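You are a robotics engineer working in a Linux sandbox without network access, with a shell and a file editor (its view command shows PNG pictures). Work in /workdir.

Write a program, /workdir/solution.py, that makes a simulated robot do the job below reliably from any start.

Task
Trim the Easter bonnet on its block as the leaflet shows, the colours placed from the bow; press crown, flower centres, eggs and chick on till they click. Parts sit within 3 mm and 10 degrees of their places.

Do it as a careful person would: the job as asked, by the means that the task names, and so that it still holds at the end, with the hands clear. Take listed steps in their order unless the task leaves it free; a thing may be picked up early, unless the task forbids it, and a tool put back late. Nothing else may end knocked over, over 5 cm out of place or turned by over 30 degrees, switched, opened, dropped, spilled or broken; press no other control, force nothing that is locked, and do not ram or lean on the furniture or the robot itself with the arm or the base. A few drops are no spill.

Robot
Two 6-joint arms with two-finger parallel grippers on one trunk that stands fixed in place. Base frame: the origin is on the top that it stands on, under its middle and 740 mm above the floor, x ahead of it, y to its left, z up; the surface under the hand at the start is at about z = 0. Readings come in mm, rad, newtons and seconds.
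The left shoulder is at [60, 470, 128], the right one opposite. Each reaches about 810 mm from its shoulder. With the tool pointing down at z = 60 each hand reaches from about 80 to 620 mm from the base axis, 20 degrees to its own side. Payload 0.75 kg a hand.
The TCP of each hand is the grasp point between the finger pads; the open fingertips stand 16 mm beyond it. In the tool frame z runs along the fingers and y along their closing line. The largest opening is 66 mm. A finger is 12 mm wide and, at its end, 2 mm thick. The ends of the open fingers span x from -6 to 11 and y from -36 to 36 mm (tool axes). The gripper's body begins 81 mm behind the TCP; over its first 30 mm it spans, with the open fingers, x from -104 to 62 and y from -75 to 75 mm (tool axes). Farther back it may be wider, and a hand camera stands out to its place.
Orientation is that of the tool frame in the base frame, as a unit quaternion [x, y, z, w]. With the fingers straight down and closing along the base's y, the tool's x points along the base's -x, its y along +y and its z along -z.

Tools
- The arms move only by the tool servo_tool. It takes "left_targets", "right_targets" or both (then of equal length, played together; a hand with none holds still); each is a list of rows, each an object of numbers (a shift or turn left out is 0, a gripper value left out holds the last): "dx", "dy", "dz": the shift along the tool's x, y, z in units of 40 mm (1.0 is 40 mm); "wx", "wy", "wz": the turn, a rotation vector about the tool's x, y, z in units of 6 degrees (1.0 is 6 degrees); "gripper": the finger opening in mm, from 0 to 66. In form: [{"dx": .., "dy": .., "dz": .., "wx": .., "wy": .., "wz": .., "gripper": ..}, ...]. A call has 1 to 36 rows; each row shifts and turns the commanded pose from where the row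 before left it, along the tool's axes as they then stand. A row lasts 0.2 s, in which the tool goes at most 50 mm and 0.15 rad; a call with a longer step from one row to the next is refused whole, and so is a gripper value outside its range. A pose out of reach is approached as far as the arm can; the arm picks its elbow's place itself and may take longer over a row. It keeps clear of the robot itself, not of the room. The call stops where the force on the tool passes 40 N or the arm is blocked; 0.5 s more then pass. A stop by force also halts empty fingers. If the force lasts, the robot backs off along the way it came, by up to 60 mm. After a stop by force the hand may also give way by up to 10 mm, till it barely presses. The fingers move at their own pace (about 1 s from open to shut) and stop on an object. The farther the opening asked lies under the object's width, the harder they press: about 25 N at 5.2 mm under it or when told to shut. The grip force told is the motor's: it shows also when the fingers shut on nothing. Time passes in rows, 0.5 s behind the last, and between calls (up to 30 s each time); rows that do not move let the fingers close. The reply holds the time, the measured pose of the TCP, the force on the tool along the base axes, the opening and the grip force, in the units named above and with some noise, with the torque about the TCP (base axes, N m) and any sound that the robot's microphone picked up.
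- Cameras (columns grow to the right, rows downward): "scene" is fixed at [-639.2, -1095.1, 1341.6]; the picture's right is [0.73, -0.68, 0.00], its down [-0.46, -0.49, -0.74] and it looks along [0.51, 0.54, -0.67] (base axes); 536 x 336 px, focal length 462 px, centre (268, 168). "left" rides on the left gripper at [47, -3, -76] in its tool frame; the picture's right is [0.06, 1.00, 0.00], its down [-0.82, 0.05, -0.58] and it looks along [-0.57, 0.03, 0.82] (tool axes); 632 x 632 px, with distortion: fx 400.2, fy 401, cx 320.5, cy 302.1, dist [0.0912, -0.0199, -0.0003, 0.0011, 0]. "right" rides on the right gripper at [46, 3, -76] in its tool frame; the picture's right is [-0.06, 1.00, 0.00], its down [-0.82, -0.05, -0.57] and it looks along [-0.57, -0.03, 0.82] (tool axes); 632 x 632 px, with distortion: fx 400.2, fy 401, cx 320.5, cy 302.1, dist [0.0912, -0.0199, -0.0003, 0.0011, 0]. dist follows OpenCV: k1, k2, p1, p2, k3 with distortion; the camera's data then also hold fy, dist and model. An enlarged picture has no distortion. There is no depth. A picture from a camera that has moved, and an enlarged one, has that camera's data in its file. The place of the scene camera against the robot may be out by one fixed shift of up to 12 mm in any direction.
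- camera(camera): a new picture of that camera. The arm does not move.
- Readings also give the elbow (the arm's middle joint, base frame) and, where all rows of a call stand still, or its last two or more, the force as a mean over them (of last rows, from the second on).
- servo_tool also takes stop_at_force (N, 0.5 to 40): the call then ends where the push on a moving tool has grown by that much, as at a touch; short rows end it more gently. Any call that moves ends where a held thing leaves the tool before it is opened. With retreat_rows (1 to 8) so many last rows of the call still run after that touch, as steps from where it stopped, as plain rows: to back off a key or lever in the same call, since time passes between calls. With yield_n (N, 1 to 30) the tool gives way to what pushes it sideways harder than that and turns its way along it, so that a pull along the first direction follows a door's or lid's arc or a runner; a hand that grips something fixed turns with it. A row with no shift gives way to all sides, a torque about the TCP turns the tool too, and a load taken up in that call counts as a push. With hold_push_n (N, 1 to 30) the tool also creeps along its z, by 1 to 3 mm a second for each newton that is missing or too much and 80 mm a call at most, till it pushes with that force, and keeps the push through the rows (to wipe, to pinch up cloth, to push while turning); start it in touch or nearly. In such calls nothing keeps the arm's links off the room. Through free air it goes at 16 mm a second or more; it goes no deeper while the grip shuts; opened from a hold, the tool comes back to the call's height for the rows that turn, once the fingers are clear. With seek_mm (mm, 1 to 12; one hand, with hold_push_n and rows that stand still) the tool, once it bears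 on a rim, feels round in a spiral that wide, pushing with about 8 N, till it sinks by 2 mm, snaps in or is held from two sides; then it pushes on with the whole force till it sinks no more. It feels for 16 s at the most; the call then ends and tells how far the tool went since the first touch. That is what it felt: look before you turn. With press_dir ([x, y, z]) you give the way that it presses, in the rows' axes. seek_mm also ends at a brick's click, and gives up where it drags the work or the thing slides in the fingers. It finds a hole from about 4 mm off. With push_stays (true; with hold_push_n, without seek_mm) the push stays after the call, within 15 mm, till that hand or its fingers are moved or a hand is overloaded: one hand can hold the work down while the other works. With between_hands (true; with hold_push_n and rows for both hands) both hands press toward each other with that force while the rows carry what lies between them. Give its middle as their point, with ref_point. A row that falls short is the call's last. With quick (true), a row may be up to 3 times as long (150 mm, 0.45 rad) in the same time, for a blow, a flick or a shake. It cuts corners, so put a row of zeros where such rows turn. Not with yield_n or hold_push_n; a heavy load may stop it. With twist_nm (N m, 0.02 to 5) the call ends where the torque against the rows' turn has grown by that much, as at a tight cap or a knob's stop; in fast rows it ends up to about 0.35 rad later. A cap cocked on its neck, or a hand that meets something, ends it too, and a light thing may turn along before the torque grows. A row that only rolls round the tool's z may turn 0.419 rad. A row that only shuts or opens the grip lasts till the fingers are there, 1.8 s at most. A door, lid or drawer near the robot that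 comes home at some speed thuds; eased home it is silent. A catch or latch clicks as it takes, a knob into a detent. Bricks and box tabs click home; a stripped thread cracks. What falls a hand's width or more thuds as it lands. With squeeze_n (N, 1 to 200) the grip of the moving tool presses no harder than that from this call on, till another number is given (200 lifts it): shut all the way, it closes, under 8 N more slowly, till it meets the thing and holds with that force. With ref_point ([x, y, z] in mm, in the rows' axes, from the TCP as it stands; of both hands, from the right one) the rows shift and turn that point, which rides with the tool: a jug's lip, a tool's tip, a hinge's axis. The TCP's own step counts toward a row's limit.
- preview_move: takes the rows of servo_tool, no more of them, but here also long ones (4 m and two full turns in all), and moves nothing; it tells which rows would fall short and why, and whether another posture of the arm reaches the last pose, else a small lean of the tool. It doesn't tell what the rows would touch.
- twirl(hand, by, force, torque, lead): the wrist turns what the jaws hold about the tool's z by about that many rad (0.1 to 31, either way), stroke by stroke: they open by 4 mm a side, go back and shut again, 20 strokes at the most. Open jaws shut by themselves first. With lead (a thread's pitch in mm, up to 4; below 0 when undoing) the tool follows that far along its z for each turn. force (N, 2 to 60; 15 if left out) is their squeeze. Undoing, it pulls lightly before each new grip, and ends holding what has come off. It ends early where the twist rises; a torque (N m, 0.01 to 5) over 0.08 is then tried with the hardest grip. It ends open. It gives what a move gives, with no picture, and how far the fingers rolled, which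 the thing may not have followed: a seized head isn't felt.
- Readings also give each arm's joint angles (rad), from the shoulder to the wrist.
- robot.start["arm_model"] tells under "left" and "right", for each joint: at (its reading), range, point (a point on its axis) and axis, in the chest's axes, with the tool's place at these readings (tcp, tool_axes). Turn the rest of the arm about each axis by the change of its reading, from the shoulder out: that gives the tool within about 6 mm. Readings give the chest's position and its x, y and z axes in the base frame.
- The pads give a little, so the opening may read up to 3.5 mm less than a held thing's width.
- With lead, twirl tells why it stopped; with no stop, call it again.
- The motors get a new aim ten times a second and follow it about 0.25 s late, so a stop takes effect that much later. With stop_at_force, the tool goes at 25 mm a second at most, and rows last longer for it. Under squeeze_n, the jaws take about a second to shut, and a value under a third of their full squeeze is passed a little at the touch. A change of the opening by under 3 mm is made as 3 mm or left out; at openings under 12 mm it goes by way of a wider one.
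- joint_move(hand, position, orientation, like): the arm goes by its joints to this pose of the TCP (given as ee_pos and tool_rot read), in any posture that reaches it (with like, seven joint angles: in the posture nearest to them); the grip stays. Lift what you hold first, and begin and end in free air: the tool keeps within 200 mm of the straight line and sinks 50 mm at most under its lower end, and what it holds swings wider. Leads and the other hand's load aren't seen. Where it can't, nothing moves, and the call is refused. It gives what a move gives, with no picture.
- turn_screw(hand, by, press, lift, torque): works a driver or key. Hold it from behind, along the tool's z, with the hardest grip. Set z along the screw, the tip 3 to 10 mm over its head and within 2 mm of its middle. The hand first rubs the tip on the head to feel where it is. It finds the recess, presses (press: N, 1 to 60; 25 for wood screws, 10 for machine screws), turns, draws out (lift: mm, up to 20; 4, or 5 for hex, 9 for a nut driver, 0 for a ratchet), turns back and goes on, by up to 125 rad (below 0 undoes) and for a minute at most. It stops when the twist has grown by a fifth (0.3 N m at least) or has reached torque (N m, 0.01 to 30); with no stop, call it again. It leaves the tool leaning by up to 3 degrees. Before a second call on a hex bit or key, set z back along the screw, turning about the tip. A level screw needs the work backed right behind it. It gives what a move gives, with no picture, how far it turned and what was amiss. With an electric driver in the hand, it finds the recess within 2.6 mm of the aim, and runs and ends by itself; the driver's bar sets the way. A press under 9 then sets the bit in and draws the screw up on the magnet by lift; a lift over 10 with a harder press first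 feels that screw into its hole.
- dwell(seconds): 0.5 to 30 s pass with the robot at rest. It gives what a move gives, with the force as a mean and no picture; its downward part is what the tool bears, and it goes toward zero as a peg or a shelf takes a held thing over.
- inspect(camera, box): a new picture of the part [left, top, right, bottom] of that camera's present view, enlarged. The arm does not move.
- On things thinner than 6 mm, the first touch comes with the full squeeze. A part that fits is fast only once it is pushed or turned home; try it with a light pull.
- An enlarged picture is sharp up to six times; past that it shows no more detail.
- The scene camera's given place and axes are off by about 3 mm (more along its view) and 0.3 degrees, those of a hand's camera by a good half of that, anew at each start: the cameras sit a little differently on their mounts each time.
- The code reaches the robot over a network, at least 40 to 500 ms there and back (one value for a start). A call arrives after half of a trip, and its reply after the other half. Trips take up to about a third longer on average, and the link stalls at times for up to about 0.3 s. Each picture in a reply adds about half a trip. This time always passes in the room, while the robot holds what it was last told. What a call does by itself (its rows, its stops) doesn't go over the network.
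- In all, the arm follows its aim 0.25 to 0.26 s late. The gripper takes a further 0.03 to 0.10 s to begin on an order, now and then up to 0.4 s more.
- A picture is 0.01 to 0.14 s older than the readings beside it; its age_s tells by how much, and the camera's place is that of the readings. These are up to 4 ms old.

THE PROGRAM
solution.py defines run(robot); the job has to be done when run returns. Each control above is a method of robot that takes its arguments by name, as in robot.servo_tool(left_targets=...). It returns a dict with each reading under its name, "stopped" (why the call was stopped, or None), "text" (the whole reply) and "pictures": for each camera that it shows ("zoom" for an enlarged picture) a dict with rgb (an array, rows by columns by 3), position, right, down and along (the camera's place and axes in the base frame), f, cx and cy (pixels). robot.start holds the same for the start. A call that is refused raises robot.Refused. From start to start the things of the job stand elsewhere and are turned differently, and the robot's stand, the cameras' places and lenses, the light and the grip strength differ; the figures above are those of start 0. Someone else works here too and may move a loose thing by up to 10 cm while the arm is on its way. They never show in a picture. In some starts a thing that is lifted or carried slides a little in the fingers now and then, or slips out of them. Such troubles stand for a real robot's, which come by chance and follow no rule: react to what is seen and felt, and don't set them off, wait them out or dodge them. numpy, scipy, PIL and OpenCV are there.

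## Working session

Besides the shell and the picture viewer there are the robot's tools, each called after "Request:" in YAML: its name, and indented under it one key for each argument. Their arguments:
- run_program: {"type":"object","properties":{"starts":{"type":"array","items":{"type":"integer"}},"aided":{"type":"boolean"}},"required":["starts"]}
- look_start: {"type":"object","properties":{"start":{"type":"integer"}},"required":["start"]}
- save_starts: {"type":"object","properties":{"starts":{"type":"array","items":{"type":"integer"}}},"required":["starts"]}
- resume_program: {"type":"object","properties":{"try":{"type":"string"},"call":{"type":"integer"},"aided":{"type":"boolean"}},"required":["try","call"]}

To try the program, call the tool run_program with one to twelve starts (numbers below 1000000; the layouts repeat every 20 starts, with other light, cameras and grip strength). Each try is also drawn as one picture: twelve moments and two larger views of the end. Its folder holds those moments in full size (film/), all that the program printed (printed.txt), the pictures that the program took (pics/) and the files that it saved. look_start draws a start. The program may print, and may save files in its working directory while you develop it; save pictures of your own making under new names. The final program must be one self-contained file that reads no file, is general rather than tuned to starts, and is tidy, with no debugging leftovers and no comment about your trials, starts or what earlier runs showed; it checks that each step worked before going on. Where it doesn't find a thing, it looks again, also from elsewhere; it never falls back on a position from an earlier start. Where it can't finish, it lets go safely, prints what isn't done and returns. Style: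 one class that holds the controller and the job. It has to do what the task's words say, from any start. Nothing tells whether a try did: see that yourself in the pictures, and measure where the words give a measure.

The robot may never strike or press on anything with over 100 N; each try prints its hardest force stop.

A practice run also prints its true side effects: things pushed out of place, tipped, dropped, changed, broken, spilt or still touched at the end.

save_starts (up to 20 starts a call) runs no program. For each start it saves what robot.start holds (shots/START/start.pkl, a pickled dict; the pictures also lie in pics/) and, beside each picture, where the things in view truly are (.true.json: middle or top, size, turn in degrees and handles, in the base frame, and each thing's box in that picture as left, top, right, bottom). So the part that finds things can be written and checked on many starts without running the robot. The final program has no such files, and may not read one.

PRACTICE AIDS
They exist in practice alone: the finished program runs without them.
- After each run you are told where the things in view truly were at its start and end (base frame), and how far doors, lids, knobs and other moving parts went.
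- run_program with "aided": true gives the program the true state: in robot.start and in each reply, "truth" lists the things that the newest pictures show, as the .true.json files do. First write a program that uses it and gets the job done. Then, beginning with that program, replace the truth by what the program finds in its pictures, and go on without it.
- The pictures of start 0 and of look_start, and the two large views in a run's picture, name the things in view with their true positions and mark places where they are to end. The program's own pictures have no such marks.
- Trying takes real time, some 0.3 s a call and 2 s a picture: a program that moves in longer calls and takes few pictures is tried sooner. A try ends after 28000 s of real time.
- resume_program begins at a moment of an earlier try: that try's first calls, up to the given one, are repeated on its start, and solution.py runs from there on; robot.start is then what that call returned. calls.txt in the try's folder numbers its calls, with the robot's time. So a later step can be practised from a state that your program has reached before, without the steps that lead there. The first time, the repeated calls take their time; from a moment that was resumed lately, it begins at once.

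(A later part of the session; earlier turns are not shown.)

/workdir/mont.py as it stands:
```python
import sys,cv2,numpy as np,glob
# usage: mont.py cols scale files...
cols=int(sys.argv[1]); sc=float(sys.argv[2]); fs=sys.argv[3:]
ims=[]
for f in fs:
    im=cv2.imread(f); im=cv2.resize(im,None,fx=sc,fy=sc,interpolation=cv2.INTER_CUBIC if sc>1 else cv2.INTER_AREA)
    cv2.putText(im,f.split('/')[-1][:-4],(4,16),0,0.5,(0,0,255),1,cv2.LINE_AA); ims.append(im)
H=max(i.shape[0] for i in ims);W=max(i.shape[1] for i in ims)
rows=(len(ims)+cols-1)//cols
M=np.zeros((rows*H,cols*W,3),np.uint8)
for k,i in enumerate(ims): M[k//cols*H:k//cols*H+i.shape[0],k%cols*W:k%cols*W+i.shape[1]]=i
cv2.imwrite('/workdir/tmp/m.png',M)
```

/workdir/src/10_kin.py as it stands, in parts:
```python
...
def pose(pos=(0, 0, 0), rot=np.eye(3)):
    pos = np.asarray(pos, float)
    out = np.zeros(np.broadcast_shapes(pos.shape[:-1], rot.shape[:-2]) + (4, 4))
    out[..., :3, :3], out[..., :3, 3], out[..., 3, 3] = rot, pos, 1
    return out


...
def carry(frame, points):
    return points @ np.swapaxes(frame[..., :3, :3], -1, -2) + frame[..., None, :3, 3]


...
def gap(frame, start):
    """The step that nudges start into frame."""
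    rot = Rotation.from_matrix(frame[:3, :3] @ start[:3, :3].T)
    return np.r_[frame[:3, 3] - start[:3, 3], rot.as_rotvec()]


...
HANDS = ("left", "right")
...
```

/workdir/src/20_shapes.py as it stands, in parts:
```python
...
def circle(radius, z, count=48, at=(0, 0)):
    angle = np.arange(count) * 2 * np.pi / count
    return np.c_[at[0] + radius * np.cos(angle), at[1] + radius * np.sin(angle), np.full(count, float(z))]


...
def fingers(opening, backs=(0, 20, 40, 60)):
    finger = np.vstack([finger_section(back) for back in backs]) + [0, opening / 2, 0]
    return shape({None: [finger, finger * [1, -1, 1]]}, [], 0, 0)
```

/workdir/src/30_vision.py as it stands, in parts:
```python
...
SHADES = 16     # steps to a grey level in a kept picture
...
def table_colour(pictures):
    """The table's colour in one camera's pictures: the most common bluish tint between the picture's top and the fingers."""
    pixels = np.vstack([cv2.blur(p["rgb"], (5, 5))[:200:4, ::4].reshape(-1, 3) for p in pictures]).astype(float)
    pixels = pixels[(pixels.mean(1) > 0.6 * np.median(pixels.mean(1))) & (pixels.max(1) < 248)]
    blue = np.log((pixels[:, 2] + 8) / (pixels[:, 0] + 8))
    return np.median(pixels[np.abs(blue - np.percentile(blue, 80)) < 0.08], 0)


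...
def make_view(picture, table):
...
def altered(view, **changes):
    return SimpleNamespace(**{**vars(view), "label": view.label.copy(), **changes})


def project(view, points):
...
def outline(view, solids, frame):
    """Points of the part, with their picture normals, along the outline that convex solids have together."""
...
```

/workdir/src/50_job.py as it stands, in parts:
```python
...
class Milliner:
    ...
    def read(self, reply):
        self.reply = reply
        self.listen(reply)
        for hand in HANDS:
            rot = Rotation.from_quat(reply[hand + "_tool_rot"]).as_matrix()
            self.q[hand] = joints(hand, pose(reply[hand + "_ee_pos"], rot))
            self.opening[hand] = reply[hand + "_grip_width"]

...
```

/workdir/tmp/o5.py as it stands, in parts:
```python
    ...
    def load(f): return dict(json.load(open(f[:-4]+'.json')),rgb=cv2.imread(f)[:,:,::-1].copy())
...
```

```bash
cd /workdir; python tmp/sum.py 072; cut -c1-400 runs/072_start49/printed.txt | head -12; grep -n "DONE\|MISHAP\|TEXT" runs/072_start20/printed.txt | cut -c1-210 | head -70
```

```text
072_start20 snap 1 pop 0 thud 1 notdown 3 nudge 3 mishap 16 jam 6 gripped 23 entered 14 sweeps 47 press 1 drift 1 notdone 0
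     felt leaf ring twist 5 t23 | large pink flower twist -8 t23 | small purple flower twist -20 t23 | felt leaf ring twist 27 t23 | large lilac flower twist 16 t0 | small white flower twist -4 t180 | felt leaf ring twist -11 t23 | large purple flower twist 23 t23 | small pink flower twist 10 t0 | chick z12 yaw165 t96 | flo@62/222 z8 t87
072_start26 snap 8 pop 0 thud 0 notdown 2 nudge 0 mishap 0 jam 0 gripped 34 entered 22 sweeps 1 press 61 drift 2 notdone 0
     chick z103 yaw-2 t0 | blu@290/65 z60 t0 | flo@229/65 z65 t0
072_start27 snap 8 pop 0 thud 0 notdown 1 nudge 0 mishap 0 jam 0 gripped 34 entered 22 sweeps 0 press 44 drift 0 notdone 0
     chick z103 yaw-4 t0 | flo@231/66 z65 t0
072_start28 snap 8 pop 0 thud 0 notdown 3 nudge 1 mishap 6 jam 0 gripped 45 entered 23 sweeps 8 press 35 drift 0 notdone 0
     large lilac flower twist 6 t0 | chick z103 yaw-4 t0 | blu@290/66 z60 t0 | flo@229/66 z65 t0 | ora@51/66 z60 t0
072_start30 snap 8 pop 0 thud 0 notdown 1 nudge 0 mishap 2 jam 0 gripped 36 entered 24 sweeps 0 press 32 drift 0 notdone 0
     large purple flower twist -5 t0 | chick z103 yaw0 t0 | flo@349/66 z65 t0 | blu@289/66 z60 t0
072_start32 snap 8 pop 0 thud 0 notdown 3 nudge 0 mishap 0 jam 0 gripped 35 entered 22 sweeps 1 press 44 drift 2 notdone 0
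     chick z103 yaw-1 t0 | flo@230/66 z65 t0
072_start33 snap 8 pop 0 thud 0 notdown 2 nudge 0 mishap 0 jam 0 gripped 38 entered 23 sweeps 0 press 49 drift 1 notdone 0
     chick z103 yaw0 t0 | flo@110/66 z65 t0
072_start35 snap 8 pop 0 thud 1 notdown 0 nudge 4 mishap 2 jam 0 gripped 36 entered 21 sweeps 4 press 45 drift 0 notdone 0
     chick z103 yaw6 t0 | flo@350/66 z65 t0
072_start41 snap 8 pop 0 thud 0 notdown 1 nudge 0 mishap 0 jam 0 gripped 32 entered 22 sweeps 1 press 57 drift 0 notdone 0
     chick z103 yaw-3 t0 | flo@350/66 z65 t0
072_start44 snap 8 pop 0 thud 1 notdown 0 nudge 0 mishap 2 jam 0 gripped 43 entered 25 sweeps 2 press 56 drift 0 notdone 0
     chick z103 yaw0 t0 | flo@230/65 z65 t0 | blu@290/66 z60 t0
072_start49 snap 0 pop 0 thud 0 notdown 0 nudge 0 mishap 3 jam 0 gripped 0 entered 0 sweeps 0 press 0 drift 0 notdone 23
     felt leaf ring twist 24 t0 | small purple flower twist 29 t0 | felt leaf ring twist -24 t0 | large lilac flower twist 6 t0 | felt leaf ring twist -19 t0 | small pink flower twist -29 t0 | chick z12 yaw-50 t96 | flo@197/352 z8 t87
072_start51 snap 8 pop 0 thud 0 notdown 1 nudge 0 mishap 3 jam 0 gripped 37 entered 23 sweeps 1 press 43 drift 1 notdone 0
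     chick z103 yaw-5 t0 | flo@230/67 z65 t0
[28 76s l] MISHAP cannot convert float NaN to integer None [354.9 417.  300.2] @ outline:347 < match_edges:405 < fit:437 < mount_by_fingers:815 < survey:1415 < survey:2212 < attempt:2135
[56 151s l] MISHAP cannot convert float NaN to integer None [356.  419.  299.9] @ outline:347 < match_edges:405 < fit:437 < mount_by_fingers:815 < survey:1415 < survey:2212 < attempt:2135
[84 226s l] MISHAP cannot convert float NaN to integer None [355.4 417.2 301.2] @ outline:347 < match_edges:405 < fit:437 < mount_by_fingers:815 < survey:1415 < survey:2212 < attempt:2135
Stopped: cannot convert float NaN to integer
Not done: the straw brim isn't in its place.
Not done: the straw crown isn't in its place.
Not done: the lilac band isn't in its place.
Not done: the green leaf isn't in its place.
Not done: the green leaf isn't in its place.
Not done: the green leaf isn't in its place.
Not done: the pink large isn't in its place.
Not done: the lilac large isn't in its place.
52:[122 375s l] DONE (('brim', 'straw'), None)
72:  [164] TEXT ['heard: snap'] ['heard']
74:[167 484s l] DONE (('crown', 'straw'), None)
95:[199 559s l] DONE (('band', 'lilac'), None)
118:[242 664s r] DONE (('leaf', 'green'), 80)
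141:[279 746s r] DONE (('leaf', 'green'), 200)
177:[349 961s r] DONE (('leaf', 'green'), 320)
200:[386 1041s r] DONE (('large', 'pink'), 80)
222:[418 1108s r] DONE (('large', 'lilac'), 200)
244:[453 1180s r] DONE (('large', 'purple'), 320)
325:[651 1794s l] MISHAP the pink large is gone from its place ('small', 'purple') [220.72 -72.44 105.02] @ check_below:1696 < slip_on:1952 < deliver:2062 < advance:2098 < attempt:2135
355:[711 1943s l] DONE (('large', 'pink'), 80)
378:[752 2032s l] DONE (('small', 'purple'), 80)
408:  [826] TEXT ['heard: thud'] ['heard']
444:  [893] TEXT ['stopped in row 8 (right hand): the held thing left the tool; the commanded pose is now the measured one'] []
445:[893 2427s r] MISHAP stopped in row 8 (right hand): the held thing left the tool; the commanded pose is now the measured one ('small', 'white') [336.7  -17.63 139.93] @ play:1220 < follow:1238 < travel:1355
452:[905 2472s r] MISHAP the white small can't be reached None [326.37 -23.93  94.78] @ fetch:2043 < advance:2104 < attempt:2135
495:[996 2732s l] MISHAP the lilac large is gone from its place ('small', 'white') [329.45 -27.09 103.8 ] @ check_below:1696 < slip_on:1952 < deliver:2062 < advance:2098 < attempt:2135
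498:  [1000] TEXT ['stopped in row 6 (left hand): the held thing left the tool; the commanded pose is now the measured one'] []
499:[1000 2743s l] MISHAP stopped in row 6 (left hand): the held thing left the tool; the commanded pose is now the measured one ('small', 'white') [375.13  27.63  98.38] @ play:1220 < follow:1238 < travel:1355
556:[1158 3365s l] MISHAP the lilac large is nowhere to be seen None [419.04 169.06 266.46] @ locate:1570 < fetch:2032 < advance:2104 < attempt:2135
611:[1279 3735s r] MISHAP the brim and its bow aren't to be seen on the block None [ 190.03 -133.84  167.58] @ review:1653 < advance:2100 < attempt:2135
617:[1292 3789s l] MISHAP the brim and its bow aren't to be seen on the block None [255.   103.02 175.85] @ review:1653 < advance:2100 < attempt:2135
623:[1306 3848s r] MISHAP the brim and its bow aren't to be seen on the block None [ 232.74 -148.44  169.6 ] @ review:1653 < advance:2100 < attempt:2135
629:[1318 3890s r] MISHAP the brim and its bow aren't to be seen on the block None [ 178.75 -115.23  173.37] @ review:1653 < advance:2100 < attempt:2135
635:[1333 3957s l] MISHAP the brim and its bow aren't to be seen on the block None [178.28  72.06 175.62] @ review:1653 < advance:2100 < attempt:2135
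641:[1348 4024s r] MISHAP the brim and its bow aren't to be seen on the block None [ 192.27 -134.12  168.12] @ review:1653 < advance:2100 < attempt:2135
647:[1362 4079s l] MISHAP the brim and its bow aren't to be seen on the block None [256.12 102.58 176.95] @ review:1653 < advance:2100 < attempt:2135
653:[1376 4138s r] MISHAP the brim and its bow aren't to be seen on the block None [ 233.05 -149.06  169.66] @ review:1653 < advance:2100 < attempt:2135
659:[1388 4180s r] MISHAP the brim and its bow aren't to be seen on the block None [ 177.74 -115.81  173.79] @ review:1653 < advance:2100 < attempt:2135
665:[1403 4248s l] MISHAP the brim and its bow aren't to be seen on the block None [178.11  71.47 176.  ] @ review:1653 < advance:2100 < attempt:2135
```

```bash
cd /workdir; python mont.py 5 0.48 runs/072_start49/pics/000_left.png $(ls runs/072_start49/pics/*_left.png | sed -n 2,9p) runs/072_start49/pics/000_right.png; sed -n 245,330p runs/072_start20/printed.txt | cut -c1-190
```

```text
[453 1180s r] checkpoint 
[453 1180s r] in_place small [ 241.22 -327.39  -51.15   -0.06    0.39   -9.83]
[453 1180s r] move (('small', 'purple'), 80) ('small', 'purple') 1.24 right True 0.3 0.23 [ 461.78 -400.45    7.47] 0.44
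[455 1188s r] refit small 0.95 0.98 [ 1.15  1.32  2.65 -0.33 -0.54 -0.32] 0.99 0
[460 1202s r] settled 3 [ 0.33 -0.24  0.21]
[461 1202s r] refit small 0.93 0.98 [ 0.22  0.23  0.5  -0.02  0.35 -0.11] 0.99 0
[464 1207s r] refit small 0.95 0.98 [ 0.18 -0.11 -0.02 -0.01 -0.13  0.05] 0.99 0
[465 1209s r] gripped small 0.43 31.9 23.0 [-1.76 -0.56  0.41]
[467 1212s r] hold 0.93 0.97 [ 0.35  2.74 -0.19 -0.07  0.15 -0.07] 31.9
[469 1221s r] hold 0.93 0.95 [ 0.02  0.05 -0.01 -0.1   0.06  0.22] 31.9
[469 1221s r] bonnet 0.94 63.0 [-0.58  2.96  0.81 -0.4   0.07 -0.11] 41.8
[472 1226s r] hold 0.94 0.96 [ 0.02  0.06 -0.04 -0.32 -0.01 -0.06] 31.9
[472 1226s r] bonnet 0.88 151.0 [ 0.49  0.1  -0.29 -0.04  0.03 -0.05] 41.51
[472 1226s r] below ('large', 'pink') 1.0
[476 1237s r] settled 2 [0.25 0.06 0.45]
[478 1239s r] hold 0.9 0.97 [-0.06 -0.01 -0.03  0.09 -0.31 -0.02] 31.9
[478 1239s r] entered [ 0.01  0.41  0.73  0.88 -0.97 -0.05] [0.2, 1.6, 3.6]
[480 1243s r] lowered -0.8 [-0.24  0.53 -0.8   0.87 -0.99 -0.14] [0.0, -1.0, 5.4]
[484 1255s r] JAMMED 35.3 36.5
[490 1271s r] JAMMED 35.6 36.5
[496 1287s r] JAMMED 35.6 36.5
[504 1306s r] bonnet 0.96 131.0 [-0.   -0.66 -0.22  0.22  0.02  1.04] 41.29
[504 1306s r] seat small 0.06 0.32
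[509 1322s r] inspect ('small', 'purple') 0.19 0.88 0.17 [222.55 -59.77  92.83] 100 75.24 
[511 1328s r] sweep ('small', 'purple') ('small', np.float64(0.55), array([186., -93.,  56.]), 171) ('small', np.float64(0.5), array([183., -61.,  64.]), 158) ('large', np.float64(0.46), arr
[515 1347s r] inspect ('small', 'purple') 0.24 0.92 0.21 [176.08 -84.22  78.05] 47 65.89 
[519 1358s r] inspect ('small', 'purple') 0.22 0.91 0.2 [176.95 -64.87  91.89] 72 78.38 
[522 1373s r] sweep ('small', 'purple') ('small', np.float64(0.61), array([245., -83.,  75.]), 137) ('small', np.float64(0.52), array([246., -82.,  73.]), 134) ('small', np.float64(0.42), ar
[526 1391s r] inspect ('small', 'purple') 0.22 0.94 0.19 [250.71 -69.56  86.19] 48 74.05 
[530 1404s r] inspect ('small', 'purple') 0.2 0.93 0.17 [246.74 -82.16 104.44] 121 86.46 
[534 1417s r] inspect ('small', 'purple') 0.21 0.89 0.19 [231.81 -48.88  95.64] 99 79.19 
[537 1433s r] sweep ('small', 'purple') ('small', np.float64(0.63), array([251., -71.,  62.]), 51) ('small', np.float64(0.5), array([229., -99.,  71.]), 158) ('small', np.float64(0.5), array
[542 1459s r] inspect none
[547 1475s r] inspect none
[550 1492s r] sweep ('small', 'purple')
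[555 1514s l] sweep ('small', 'purple') ('small', np.float64(0.39), array([185., -46.,  65.]), 59)
[560 1534s l] inspect ('small', 'purple') 0.74 0.98 0.73 [182.84 -55.8   55.68] 61 43.98 
[560 1534s l] in_place small [-31.8   11.87   0.89 -20.48 -57.9  -17.  ]
[560 1534s l] plan [16.03 15.41]
[560 1534s l] move (('small', 'purple'), 80) ('small', 'purple') 15.41 right False 23.02 0.0 [182.84 -55.8   55.68] 61.32
[563 1551s r] refit small 0.82 0.99 [ 2.75 -2.07  2.37  0.97 -0.55  0.96] 0.99 61
[572 1575s r] settled 6 [ 1.44 -0.52 -0.78]
[573 1575s r] refit small 0.92 0.98 [-0.06  0.24  1.19 -0.14 -0.83 -0.1 ] 0.99 62
[578 1585s r] TOO LOW -3.69
[581 1589s r] refit small 0.25 0.86 [-5.72 -5.4   1.22 -0.14  0.51 -0.59] 0.91 62
[581 1589s r] not down -0.55
[587 1608s r] inspect ('small', 'purple') 0.38 0.81 0.31 [178.9  -60.21  64.86] 78 50.49 
[589 1617s r] sweep ('small', 'purple') ('small', np.float64(0.76), array([182., -60.,  58.]), 106)
[594 1635s r] inspect ('small', 'purple') 0.4 0.82 0.33 [179.6  -61.37  64.49] 71 51.19 
[594 1635s r] in_place small [-35.12   5.08  11.02 -54.66 -45.92  22.88]
[594 1635s r] move (('small', 'purple'), 80) ('small', 'purple') 11.59 left True 52.48 0.15 [179.6  -61.37  64.49] 71.12
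[598 1658s l] refit small 0.25 0.88 [-6.76  8.67 -0.93  0.35 -0.34 -1.76] 0.96 71
[604 1680s l] inspect ('small', 'purple') 0.68 0.98 0.67 [180.95 -57.82  56.28] 63 44.45 
[604 1680s l] in_place small [-34.15   8.88   1.78 -45.32 -44.41  15.34]
[604 1680s l] plan [15.5 13.6]
[604 1680s l] move (('small', 'purple'), 80) ('small', 'purple') 13.6 left False 22.5 0.0 [180.95 -57.82  56.28] 63.47
[606 1689s l] refit small 0.62 0.97 [ 0.52 -0.48  0.74  0.84 -0.03 -1.95] 0.99 63
[613 1708s l] settled 5 [ 0.11  0.83 -1.09]
[614 1708s l] refit small 0.61 0.97 [0.03 0.41 0.44 0.41 0.07 0.77] 0.99 63
[617 1714s l] refit small 0.54 0.97 [-0.05 -0.48 -0.17 -1.44  0.57  1.25] 0.99 63
[618 1716s l] gripped small 0.32 31.9 23.1 [ 0.18 -1.58  0.01]
[620 1719s l] hold 0.61 0.98 [ 1.72 -0.25  0.13  0.81  0.82  0.99] 31.9
[620 1719s l] plan [  inf 11.47]
[623 1733s l] hold 0.73 0.98 [ 0.02 -0.01  0.1  -0.03  0.09  0.06] 31.9
[625 1738s l] settled 0 [ 0.52  0.04 -4.96]
[627 1741s l] put 0.43 [-1.08 -0.94  0.53 -0.84 -0.38 -0.39]
[630 1747s l] in_place small [187.78 160.11 -50.71  -0.02  -0.15 -12.5 ]
[630 1747s l] move (('small', 'purple'), 80) ('small', 'purple') 2.27 left True 12.0 0.15 [408.94  88.82   8.5 ] 0.0
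[632 1754s l] refit small 0.93 0.98 [-0.76 -0.36  0.87 -0.01 -0.08 -0.4 ] 0.99 0
[637 1768s l] settled 3 [ 0.22 -0.09  2.04]
[638 1768s l] refit small 0.92 0.98 [-0.05 -0.03  0.36  0.12 -0.1   0.07] 0.99 0
[643 1775s l] refit small 0.86 0.98 [ 0.03 -0.11 -0.3  -0.03  0.06 -0.12] 0.99 0
[644 1778s l] gripped small -0.37 31.9 23.3 [-0.37  0.17 -0.23]
[646 1780s l] searched
[646 1780s l] hold 0.59 0.95 [-0.33 -0.09 -0.17 -0.92 -2.91 -1.14] 31.9
[648 1789s l] hold 0.56 0.94 [ 0.    0.04  0.07 -0.11 -0.04  0.11] 31.9
[648 1789s l] bonnet 0.77 58.0 [-1.98  0.49 -1.13  0.08 -0.08  0.9 ] 40.16
[651 1794s l] hold 0.63 0.95 [-0.02 -0.02  0.01 -0.27  0.3  -0.23] 31.9
[651 1794s l] bonnet 0.75 96.0 [ 0.14 -0.09 -0.55 -0.23 -0.14  0.14] 39.61
[651 1794s l] below ('large', 'pink') 0.0
[651 1794s l] MISHAP the pink large is gone from its place ('small', 'purple') [220.72 -72.44 105.02] @ check_below:1696 < slip_on:1952 < deliver:2062 < advance:2098 < attempt:2135
[654 1800s l] hold 0.68 0.94 [-0.03  0.02  0.03 -0.42 -0.72 -0.17] 31.9
[654 1800s l] plan [8.98]
[656 1808s l] hold 0.59 0.95 [ 0.14 -0.01 -0.19 -0.16  0.89 -0.21] 31.9
[658 1812s l] settled 0 [-1.33  0.68 -6.59]
[660 1816s l] put 1.52 [ 1.99 -1.56  1.5  -0.91 -0.89 -0.11]
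```

View /workdir/tmp/m.png

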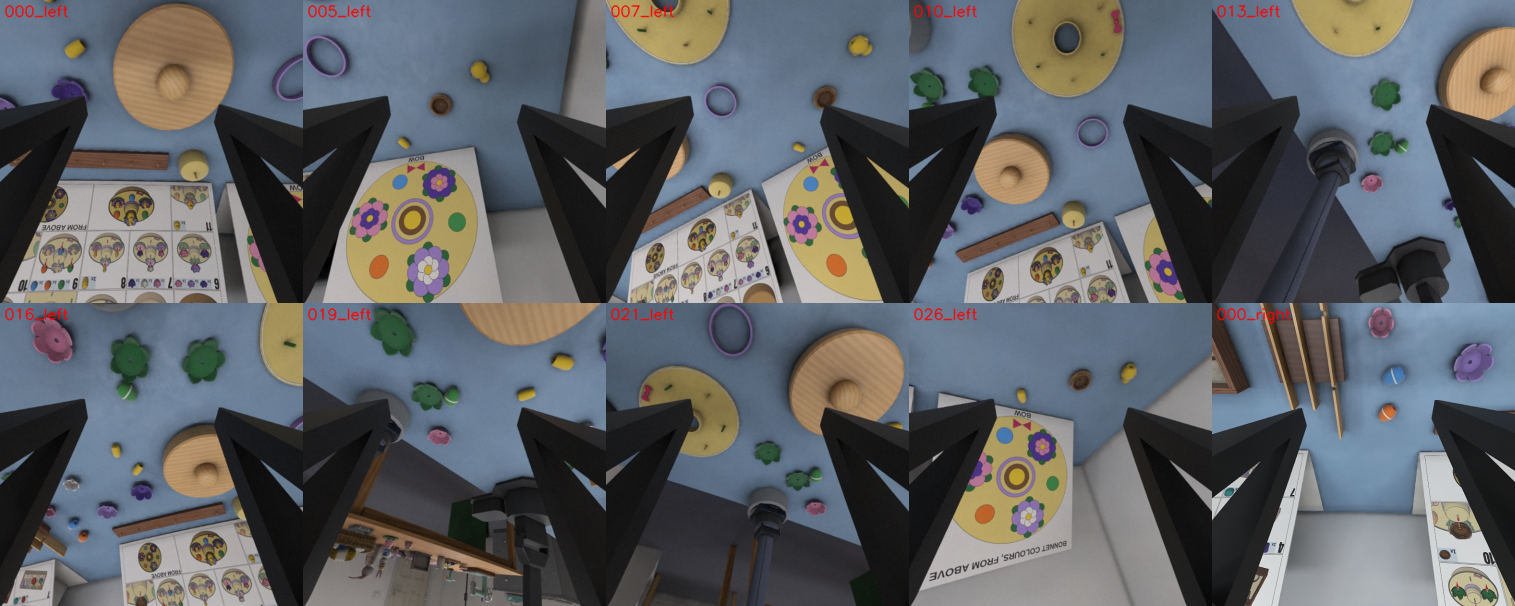

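```bash
cd /workdir; cat runs/072_start49/pics/000_left.json | head -c 600; echo; ls runs/072_start49 | head; python mont.py 3 0.8 runs/072_start20/d_{464,467,478,504,509}.jpg runs/072_start20/d_415.jpg 2>/dev/null || python mont.py 3 0.8 runs/072_start20/d_{464,467,478,504,509}.jpg; grep -n "hold" runs/072_start20/printed.txt | awk '{print $1,$2,$3,$7,$8,$9,$10,$11}' | head -40 | tr '\n' ';'; sed -n 478,506p runs/072_start20/calls.txt | tr '\n' ';'
```

```text
{"position": [242.0, -8.2, 296.7], "right": [-0.0498, 0.9986, 0.0197], "down": [0.8228, 0.0298, 0.5675], "along": [0.5662, 0.0444, -0.8231], "f": 400.2, "cx": 320.5, "cy": 302.1, "fy": 401.0, "dist": [0.0912, -0.0199, -0.0003, 0.0011, 0], "model": "radial", "age_s": 0.102}
calls.txt
d_85.jpg
film
film.png
pics
printed.txt
solution.py
v_85.pkl
32:[81 268s r] [ -1.05 1.02 1.33 0.24;34:[84 285s r] [-0.06 0.15 0.17 0.5 1.22;44:[104 332s l] [ 0.37 0.07 -0.53 0.07;46:[106 341s l] [ 0.6 -0.11 -0.66 -0.03;47:[109 346s l] [ 0.35 -0.03 0.54 0.03;49:[117 363s l] [-0.05 0.03 0.13 -0.06 -0.08;63:[143 432s l] [ 1.16 0.25 -0.27 -0.48;64:[145 439s l] [-0.01 0.02 0. -0.01 -0.06;66:[148 444s l] [ 0.02 -0.03 -0.05 0.06;69:[159 468s l] [-0.03 0.01 0.03 -0.04 -0.04;83:[181 520s l] [-0.05 -0.01 -0.13 0.17 -0.21;84:[183 528s l] [ 0.01 -0.03 0.03 0.13;86:[186 534s l] [ 0.03 0.01 -0.03 0.03;89:[193 546s l] [-0.01 0.01 0.01 0.01 -0.01;106:[217 606s r] [-0.39 2.76 3.31 -0.23 -2.62;107:[220 617s r] [ 0.06 -0.14 0.21 -0.04;109:[223 623s r] [ 0.18 0.6 -0.84 -0.69;112:[235 651s r] [ 1.14 0.29 -1.25 -1.42;129:[259 702s r] [-1.23 2.85 3.05 -0.93 -3.28;130:[261 711s r] [ 0.25 -0.11 0.25 0.26;132:[264 716s r] [ 0.04 0.01 -0.09 -0.02;135:[274 736s r] [ 0.1 0.55 -1.37 -0.98;164:[326 902s r] [-0.76 2.35 0.06 -0.02 -0.7;166:[329 920s r] [-0.65 0.84 1.18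 -0.73 -1.17;168:[332 925s r] [ 0.05 0.27 0.28 -0.37;171:[342 948s r] [ 1.56 1.1 -1.61 -0.3;187:[364 995s r] [ 0.95 2.62 0.25 -0.17;188:[366 1003s r] [-0.02 0.04 0.06 -0.12 -0.07;190:[369 1008s r] [-0.03 -0.02 0.03 0.16 -0.1;194:[377 1025s r] [ 0.06 0.05 -0.12 -0.16;209:[398 1065s r] [ 0.24 2.6 0.2 0.;210:[400 1073s r] [-0.09 0.02 0.08 0.02 -0.23;212:[403 1079s r] [ 0.02 0. -0.02 -0.07;216:[410 1093s r] [-0. 0.01 -0.06 -0.02 0.01;231:[431 1134s r] [-0.51 2.3 -0.27 0.02 0.08;232:[433 1142s r] [-0.05 0.03 0.03 -0.01 -0.1;234:[436 1148s r] [ 0.01 -0.05 -0.09 0.13;238:[443 1162s r] [-0.66 0.03 -0.28 0.04 -2.5;253:[467 1212s r] [ 0.35 2.74 -0.19 -0.07;254:[469 1221s r] [ 0.02 0.05 -0.01 -0.1;478 1239.7 s camera;479 1241.9 s servo_tool;480 1243.1 s servo_tool;481 1245.0 s servo_tool;482 1246.5 s servo_tool;483 1249.0 s servo_tool;484 1255.2 s servo_tool;485 1257.5 s servo_tool;486 1259.1 s servo_tool;487 1261.0 s servo_tool;488 1262.4 s servo_tool;489 1264.9 s servo_tool;490 1271.1 s servo_tool;491 1273.7 s servo_tool;492 1275.3 s servo_tool;493 1277.1 s servo_tool;494 1278.5 s servo_tool;495 1281.0 s servo_tool;496 1287.1 s servo_tool;497 1289.9 s servo_tool;498 1291.5 s servo_tool;499 1293.2 s servo_tool;500 1294.7 s servo_tool;501 1297.0 s servo_tool;502 1303.2 s servo_tool;503 1306.1 s servo_tool;504 1306.6 s camera;505 1309.5 s servo_tool;506 1309.9 s camera;
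```

View /workdir/tmp/m.png

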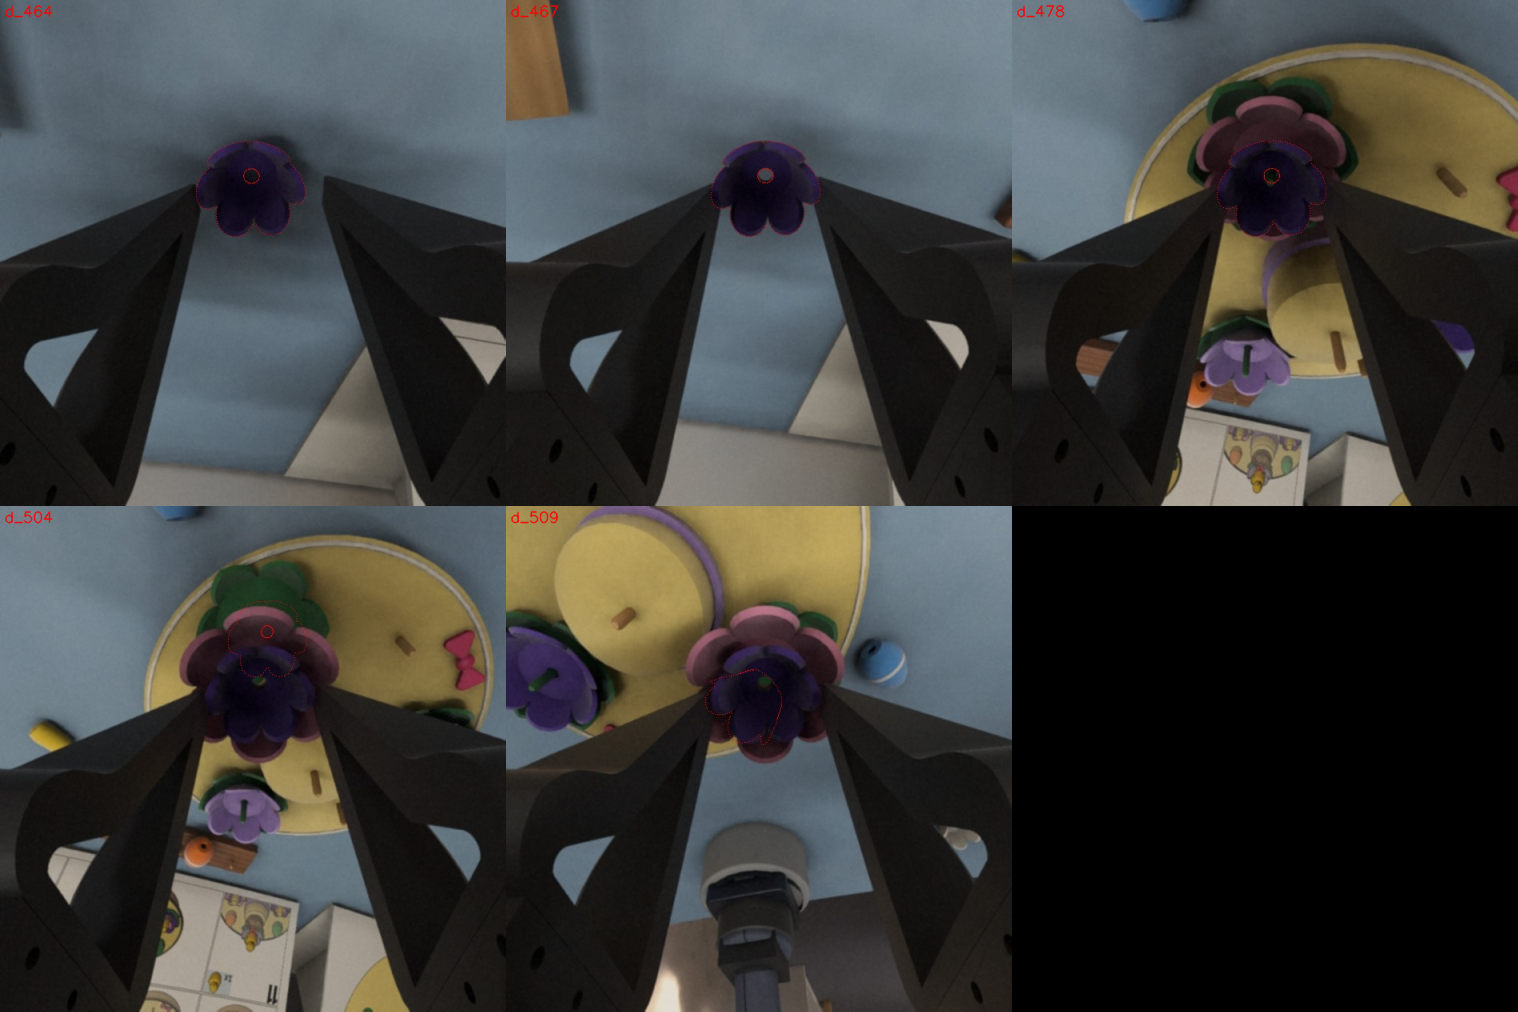

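```bash
cd /workdir; cat tmp/crop.py; cat > tmp/m1.py <<'E'
import sys,glob,json,pickle,re
exec(''.join(open(f).read() for f in sorted(glob.glob('/workdir/src/*.py'))))
np.set_printoptions(precision=2,suppress=True,linewidth=200)
def pics(run,hand):
    out=[]
    for f in sorted(glob.glob(f'/workdir/runs/{run}/pics/*_{hand}.png'),key=lambda f:int(f.split('/')[-1].split('_')[0]))[1:13]:
        p=json.load(open(f[:-4]+'.json'));p['rgb']=cv2.imread(f)[:,:,::-1].copy();out.append(p)
    return out
def state(run):
    return pickle.load(open(sorted(glob.glob(f'/workdir/runs/{run}/ck_*.pkl'),key=lambda f:int(f.split('_')[-1][:-4]))[0],'rb'))
def med(run,hand):
    P=pics(run,hand);t=table_colour(P);V=[make_view(p,t) for p in P]
    return altered(V[0],rgb=np.uint16(np.median([v.rgb for v in V],0))),V
def draw(view,form,frame):
    im=np.clip(view.rgb[:,:,::-1]/SHADES*1.5,0,255).astype(np.uint8)
    for u in project(view,carry(frame,outline(view,form.solids[None],frame)[0])): cv2.circle(im,tuple(int(v+.5) for v in u),0,(0,0,255),-1)
    return im
if __name__=='__main__':
    for run in sys.argv[1:]:
        d=state(run);ims=[]
        for hand in HANDS:
            v,V=med(run,hand);print(run,hand,gap(d['mounts'][hand],d['given_mounts'][hand])[:3])
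            for m in ('given_mounts','mounts'): ims.append(draw(altered(v,frame=d[m][hand]),fingers(66),pose())[150:500])
        cv2.imwrite('/workdir/tmp/m.png',np.vstack([np.hstack(ims[:2]),np.hstack(ims[2:])]))
E
python tmp/m1.py 072_start20
python - <<'E'
import glob,pickle,numpy as np
for r in sorted(glob.glob('/workdir/runs/069_start*')+glob.glob('/workdir/runs/072_start*')):
    f=sorted(glob.glob(r+'/ck_*.pkl'),key=lambda f:int(f.split('_')[-1][:-4]))
    if not f: continue
    d=pickle.load(open(f[0],'rb'));L=open(r+'/printed.txt').read().split('\n')
    ys={h:[] for h in 'lr'}
    for a,b in zip(L,L[1:]):
        if ' gripped ' in a and ' hold ' in b and ('large' in a or 'small' in a):
            v=[float(x) for x in b.split('[')[2].split(']')[0].split()];ys[b.split(']')[0][-1]].append(v[:3])
    print(r[-11:],*[(d['mounts'][h][:3,3]-d['given_mounts'][h][:3,3]).round(1) for h in('left','right')],*[np.median(ys[h],0).round(1) if ys[h] else None for h in 'lr'])
E
```

```text
__name__='x';exec(open('/workdir/tmp/lay.py').read())
def loadv(run,n,m=None):
    d=pickle.load(open(f'/workdir/runs/{run}/v_{n}.pkl','rb'))
    if m is None:
        cks=sorted(glob.glob(f'/workdir/runs/{run}/ck_*.pkl'),key=lambda f:int(f.split('_')[-1][:-4]))
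        m=Dev.__new__(Dev);m.__dict__.update(pickle.load(open(cks[0],'rb')));m.robot=SimpleNamespace(n=0,time=0)
    m.hand,m.opening,m.things,m.held=d['hand'],d['opening'],d['things'],d['held']
    p=dict(d['pic'],rgb=cv2.imdecode(d['png'],1));v=m.place_view(m.view_of(m.hand,p));v.n=n;v.truth=d['truth'];v.raw=p['rgb']
    return m,v
def crop(v,pt,mm=28,out=256,img=None):
    u=project(v,np.array(pt)[None])[0];r=mm*v.focal[0]/norm(pt-v.frame[:3,3]);s=out/(2*r)
    M=np.array([[s,0,out/2-s*u[0]],[0,s,out/2-s*u[1]]])
    return cv2.warpAffine(v.raw[:,:,::-1].copy() if img is None else img,M,(out,out),flags=cv2.INTER_CUBIC if img is None else cv2.INTER_NEAREST)
def grid(ims,cols,f='/workdir/tmp/m.png'):
    while len(ims)%cols: ims.append(np.zeros_like(ims[0]))
    cv2.imwrite(f,np.vstack([np.hstack(ims[k:k+cols]) for k in range(0,len(ims),cols)]))
def txt(im,t): cv2.putText(im,str(t),(3,13),0,0.42,(0,0,255),1,cv2.LINE_AA);return im
072_start20 left [-1.55  1.67  1.29]
072_start20 right [0.6  0.66 1.19]
/069_start1 [ 3.3  0.1 -3.6] [ 1.2 -0.2 -0.1] [ 1.3  0.1 -0.1] [ 1.   0.1 -0.2]
069_start22 [-0.1  0.1  1.3] [-0.9 -0.1  0.7] [-0.   0.2 -0.1] [ 0.1  0.  -0.3]
069_start25 [ 0.8 -3.2 -0.6] [-0.5 -0.6  0.2] [-0.4 -0.2 -0.2] [ 0.3 -0.1 -0.1]
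069_start29 [ 0.9  0.8 -0.1] [ 0.9 -0.2  1.2] None [-1.8  0.2 -0.1]
069_start31 [-0.6 -1.5 -0.5] [-0.  -0.6 -0.1] [-0.1  0.1 -0.3] [1.3 0.2 0.2]
069_start34 [-2.2 -0.3 -0.3] [ 0.8 -1.9 -0.1] [ 0.7  0.1 -0. ] [-0.1 -0.3 -0.3]
069_start36 [ 0.3 -1.9 -0. ] [1.4 0.5 0.5] [-0.1  0.1  0.1] None
069_start37 [-0.5  0.1 -1.6] [-2.8 -0.3  2.7] [ 0.8  0.1 -0.2] [ 1.1  0.2 -0.2]
069_start38 [ 1.8 -1.4 -1.1] [ 0.6 -2.7  0.5] [ 0.1 -0.1 -0.3] [ 1. -0.  0.]
069_start39 [ 2.6  0.3 -1.6] [-1.3 -0.1  1.2] None [-0.   0.6  0.1]
/069_start4 [ 0.6  2.5 -0. ] [-0.   2.3  1.7] [-0.   0.5 -0.4] [ 0.6  0.  -0. ]
069_start43 [ 1.7 -0.  -1.1] [-0.9  0.9  2.6] [-0.  -0.1 -0.3] [-0.1 -0.3 -0.4]
072_start20 [-1.6  1.7  1.3] [0.6 0.7 1.2] [0.4 0.  0.1] [0.2 2.5 0.1]
072_start26 [-1.8  1.   0.6] [-0.2  0.2  2.7] [-0.9  0.2 -0. ] None
072_start27 [-0.6  0.9 -0.1] [ 1.4 -0.1 -0. ] [0.5 0.1 0.2] [-0.3 -0.2  0.1]
072_start28 [ 0.6 -0.5 -3.3] [-0.7 -0.8  1.9] [ 0.6  0.1 -0.1] [-0.6 -0.3 -0.3]
072_start30 [ 1.8 -0.9 -2.3] [ 1.3 -0.7 -0.9] [-0.   0.4  0. ] [ 0.2 -0.1  0.4]
072_start32 [ 0.6  1.8 -1.7] [ 0.9 -0.4  0.7] [-0.1  0.1 -0.3] [-0.  -0.  -0.2]
072_start33 [ 0.7  3.  -0.3] [ 2.9 -0.3 -1.7] [0.  0.1 0.2] [ 0.2 -0.1 -0.5]
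072_start35 [ 0.7 -0.3  1.1] [2.1 1.9 0.9] [-0.6  0.1 -0.6] [-0.4  0.2 -0.2]
072_start41 [-1.8  0.4  2.1] [-0.6  0.4  1.9] None [-0.  -0.1  0.1]
072_start44 [ 1.  -0.5  0.2] [ 2.4  0.4 -0.8] [-0.2 -0.3  0.1] [-0.1 -0.2 -0.2]
072_start51 [ 2.2 -0.9 -1.3] [-0.4  0.6 -1.7] [-0.2 -0.1  0.2] [-1.1 -0.1 -0.6]
```

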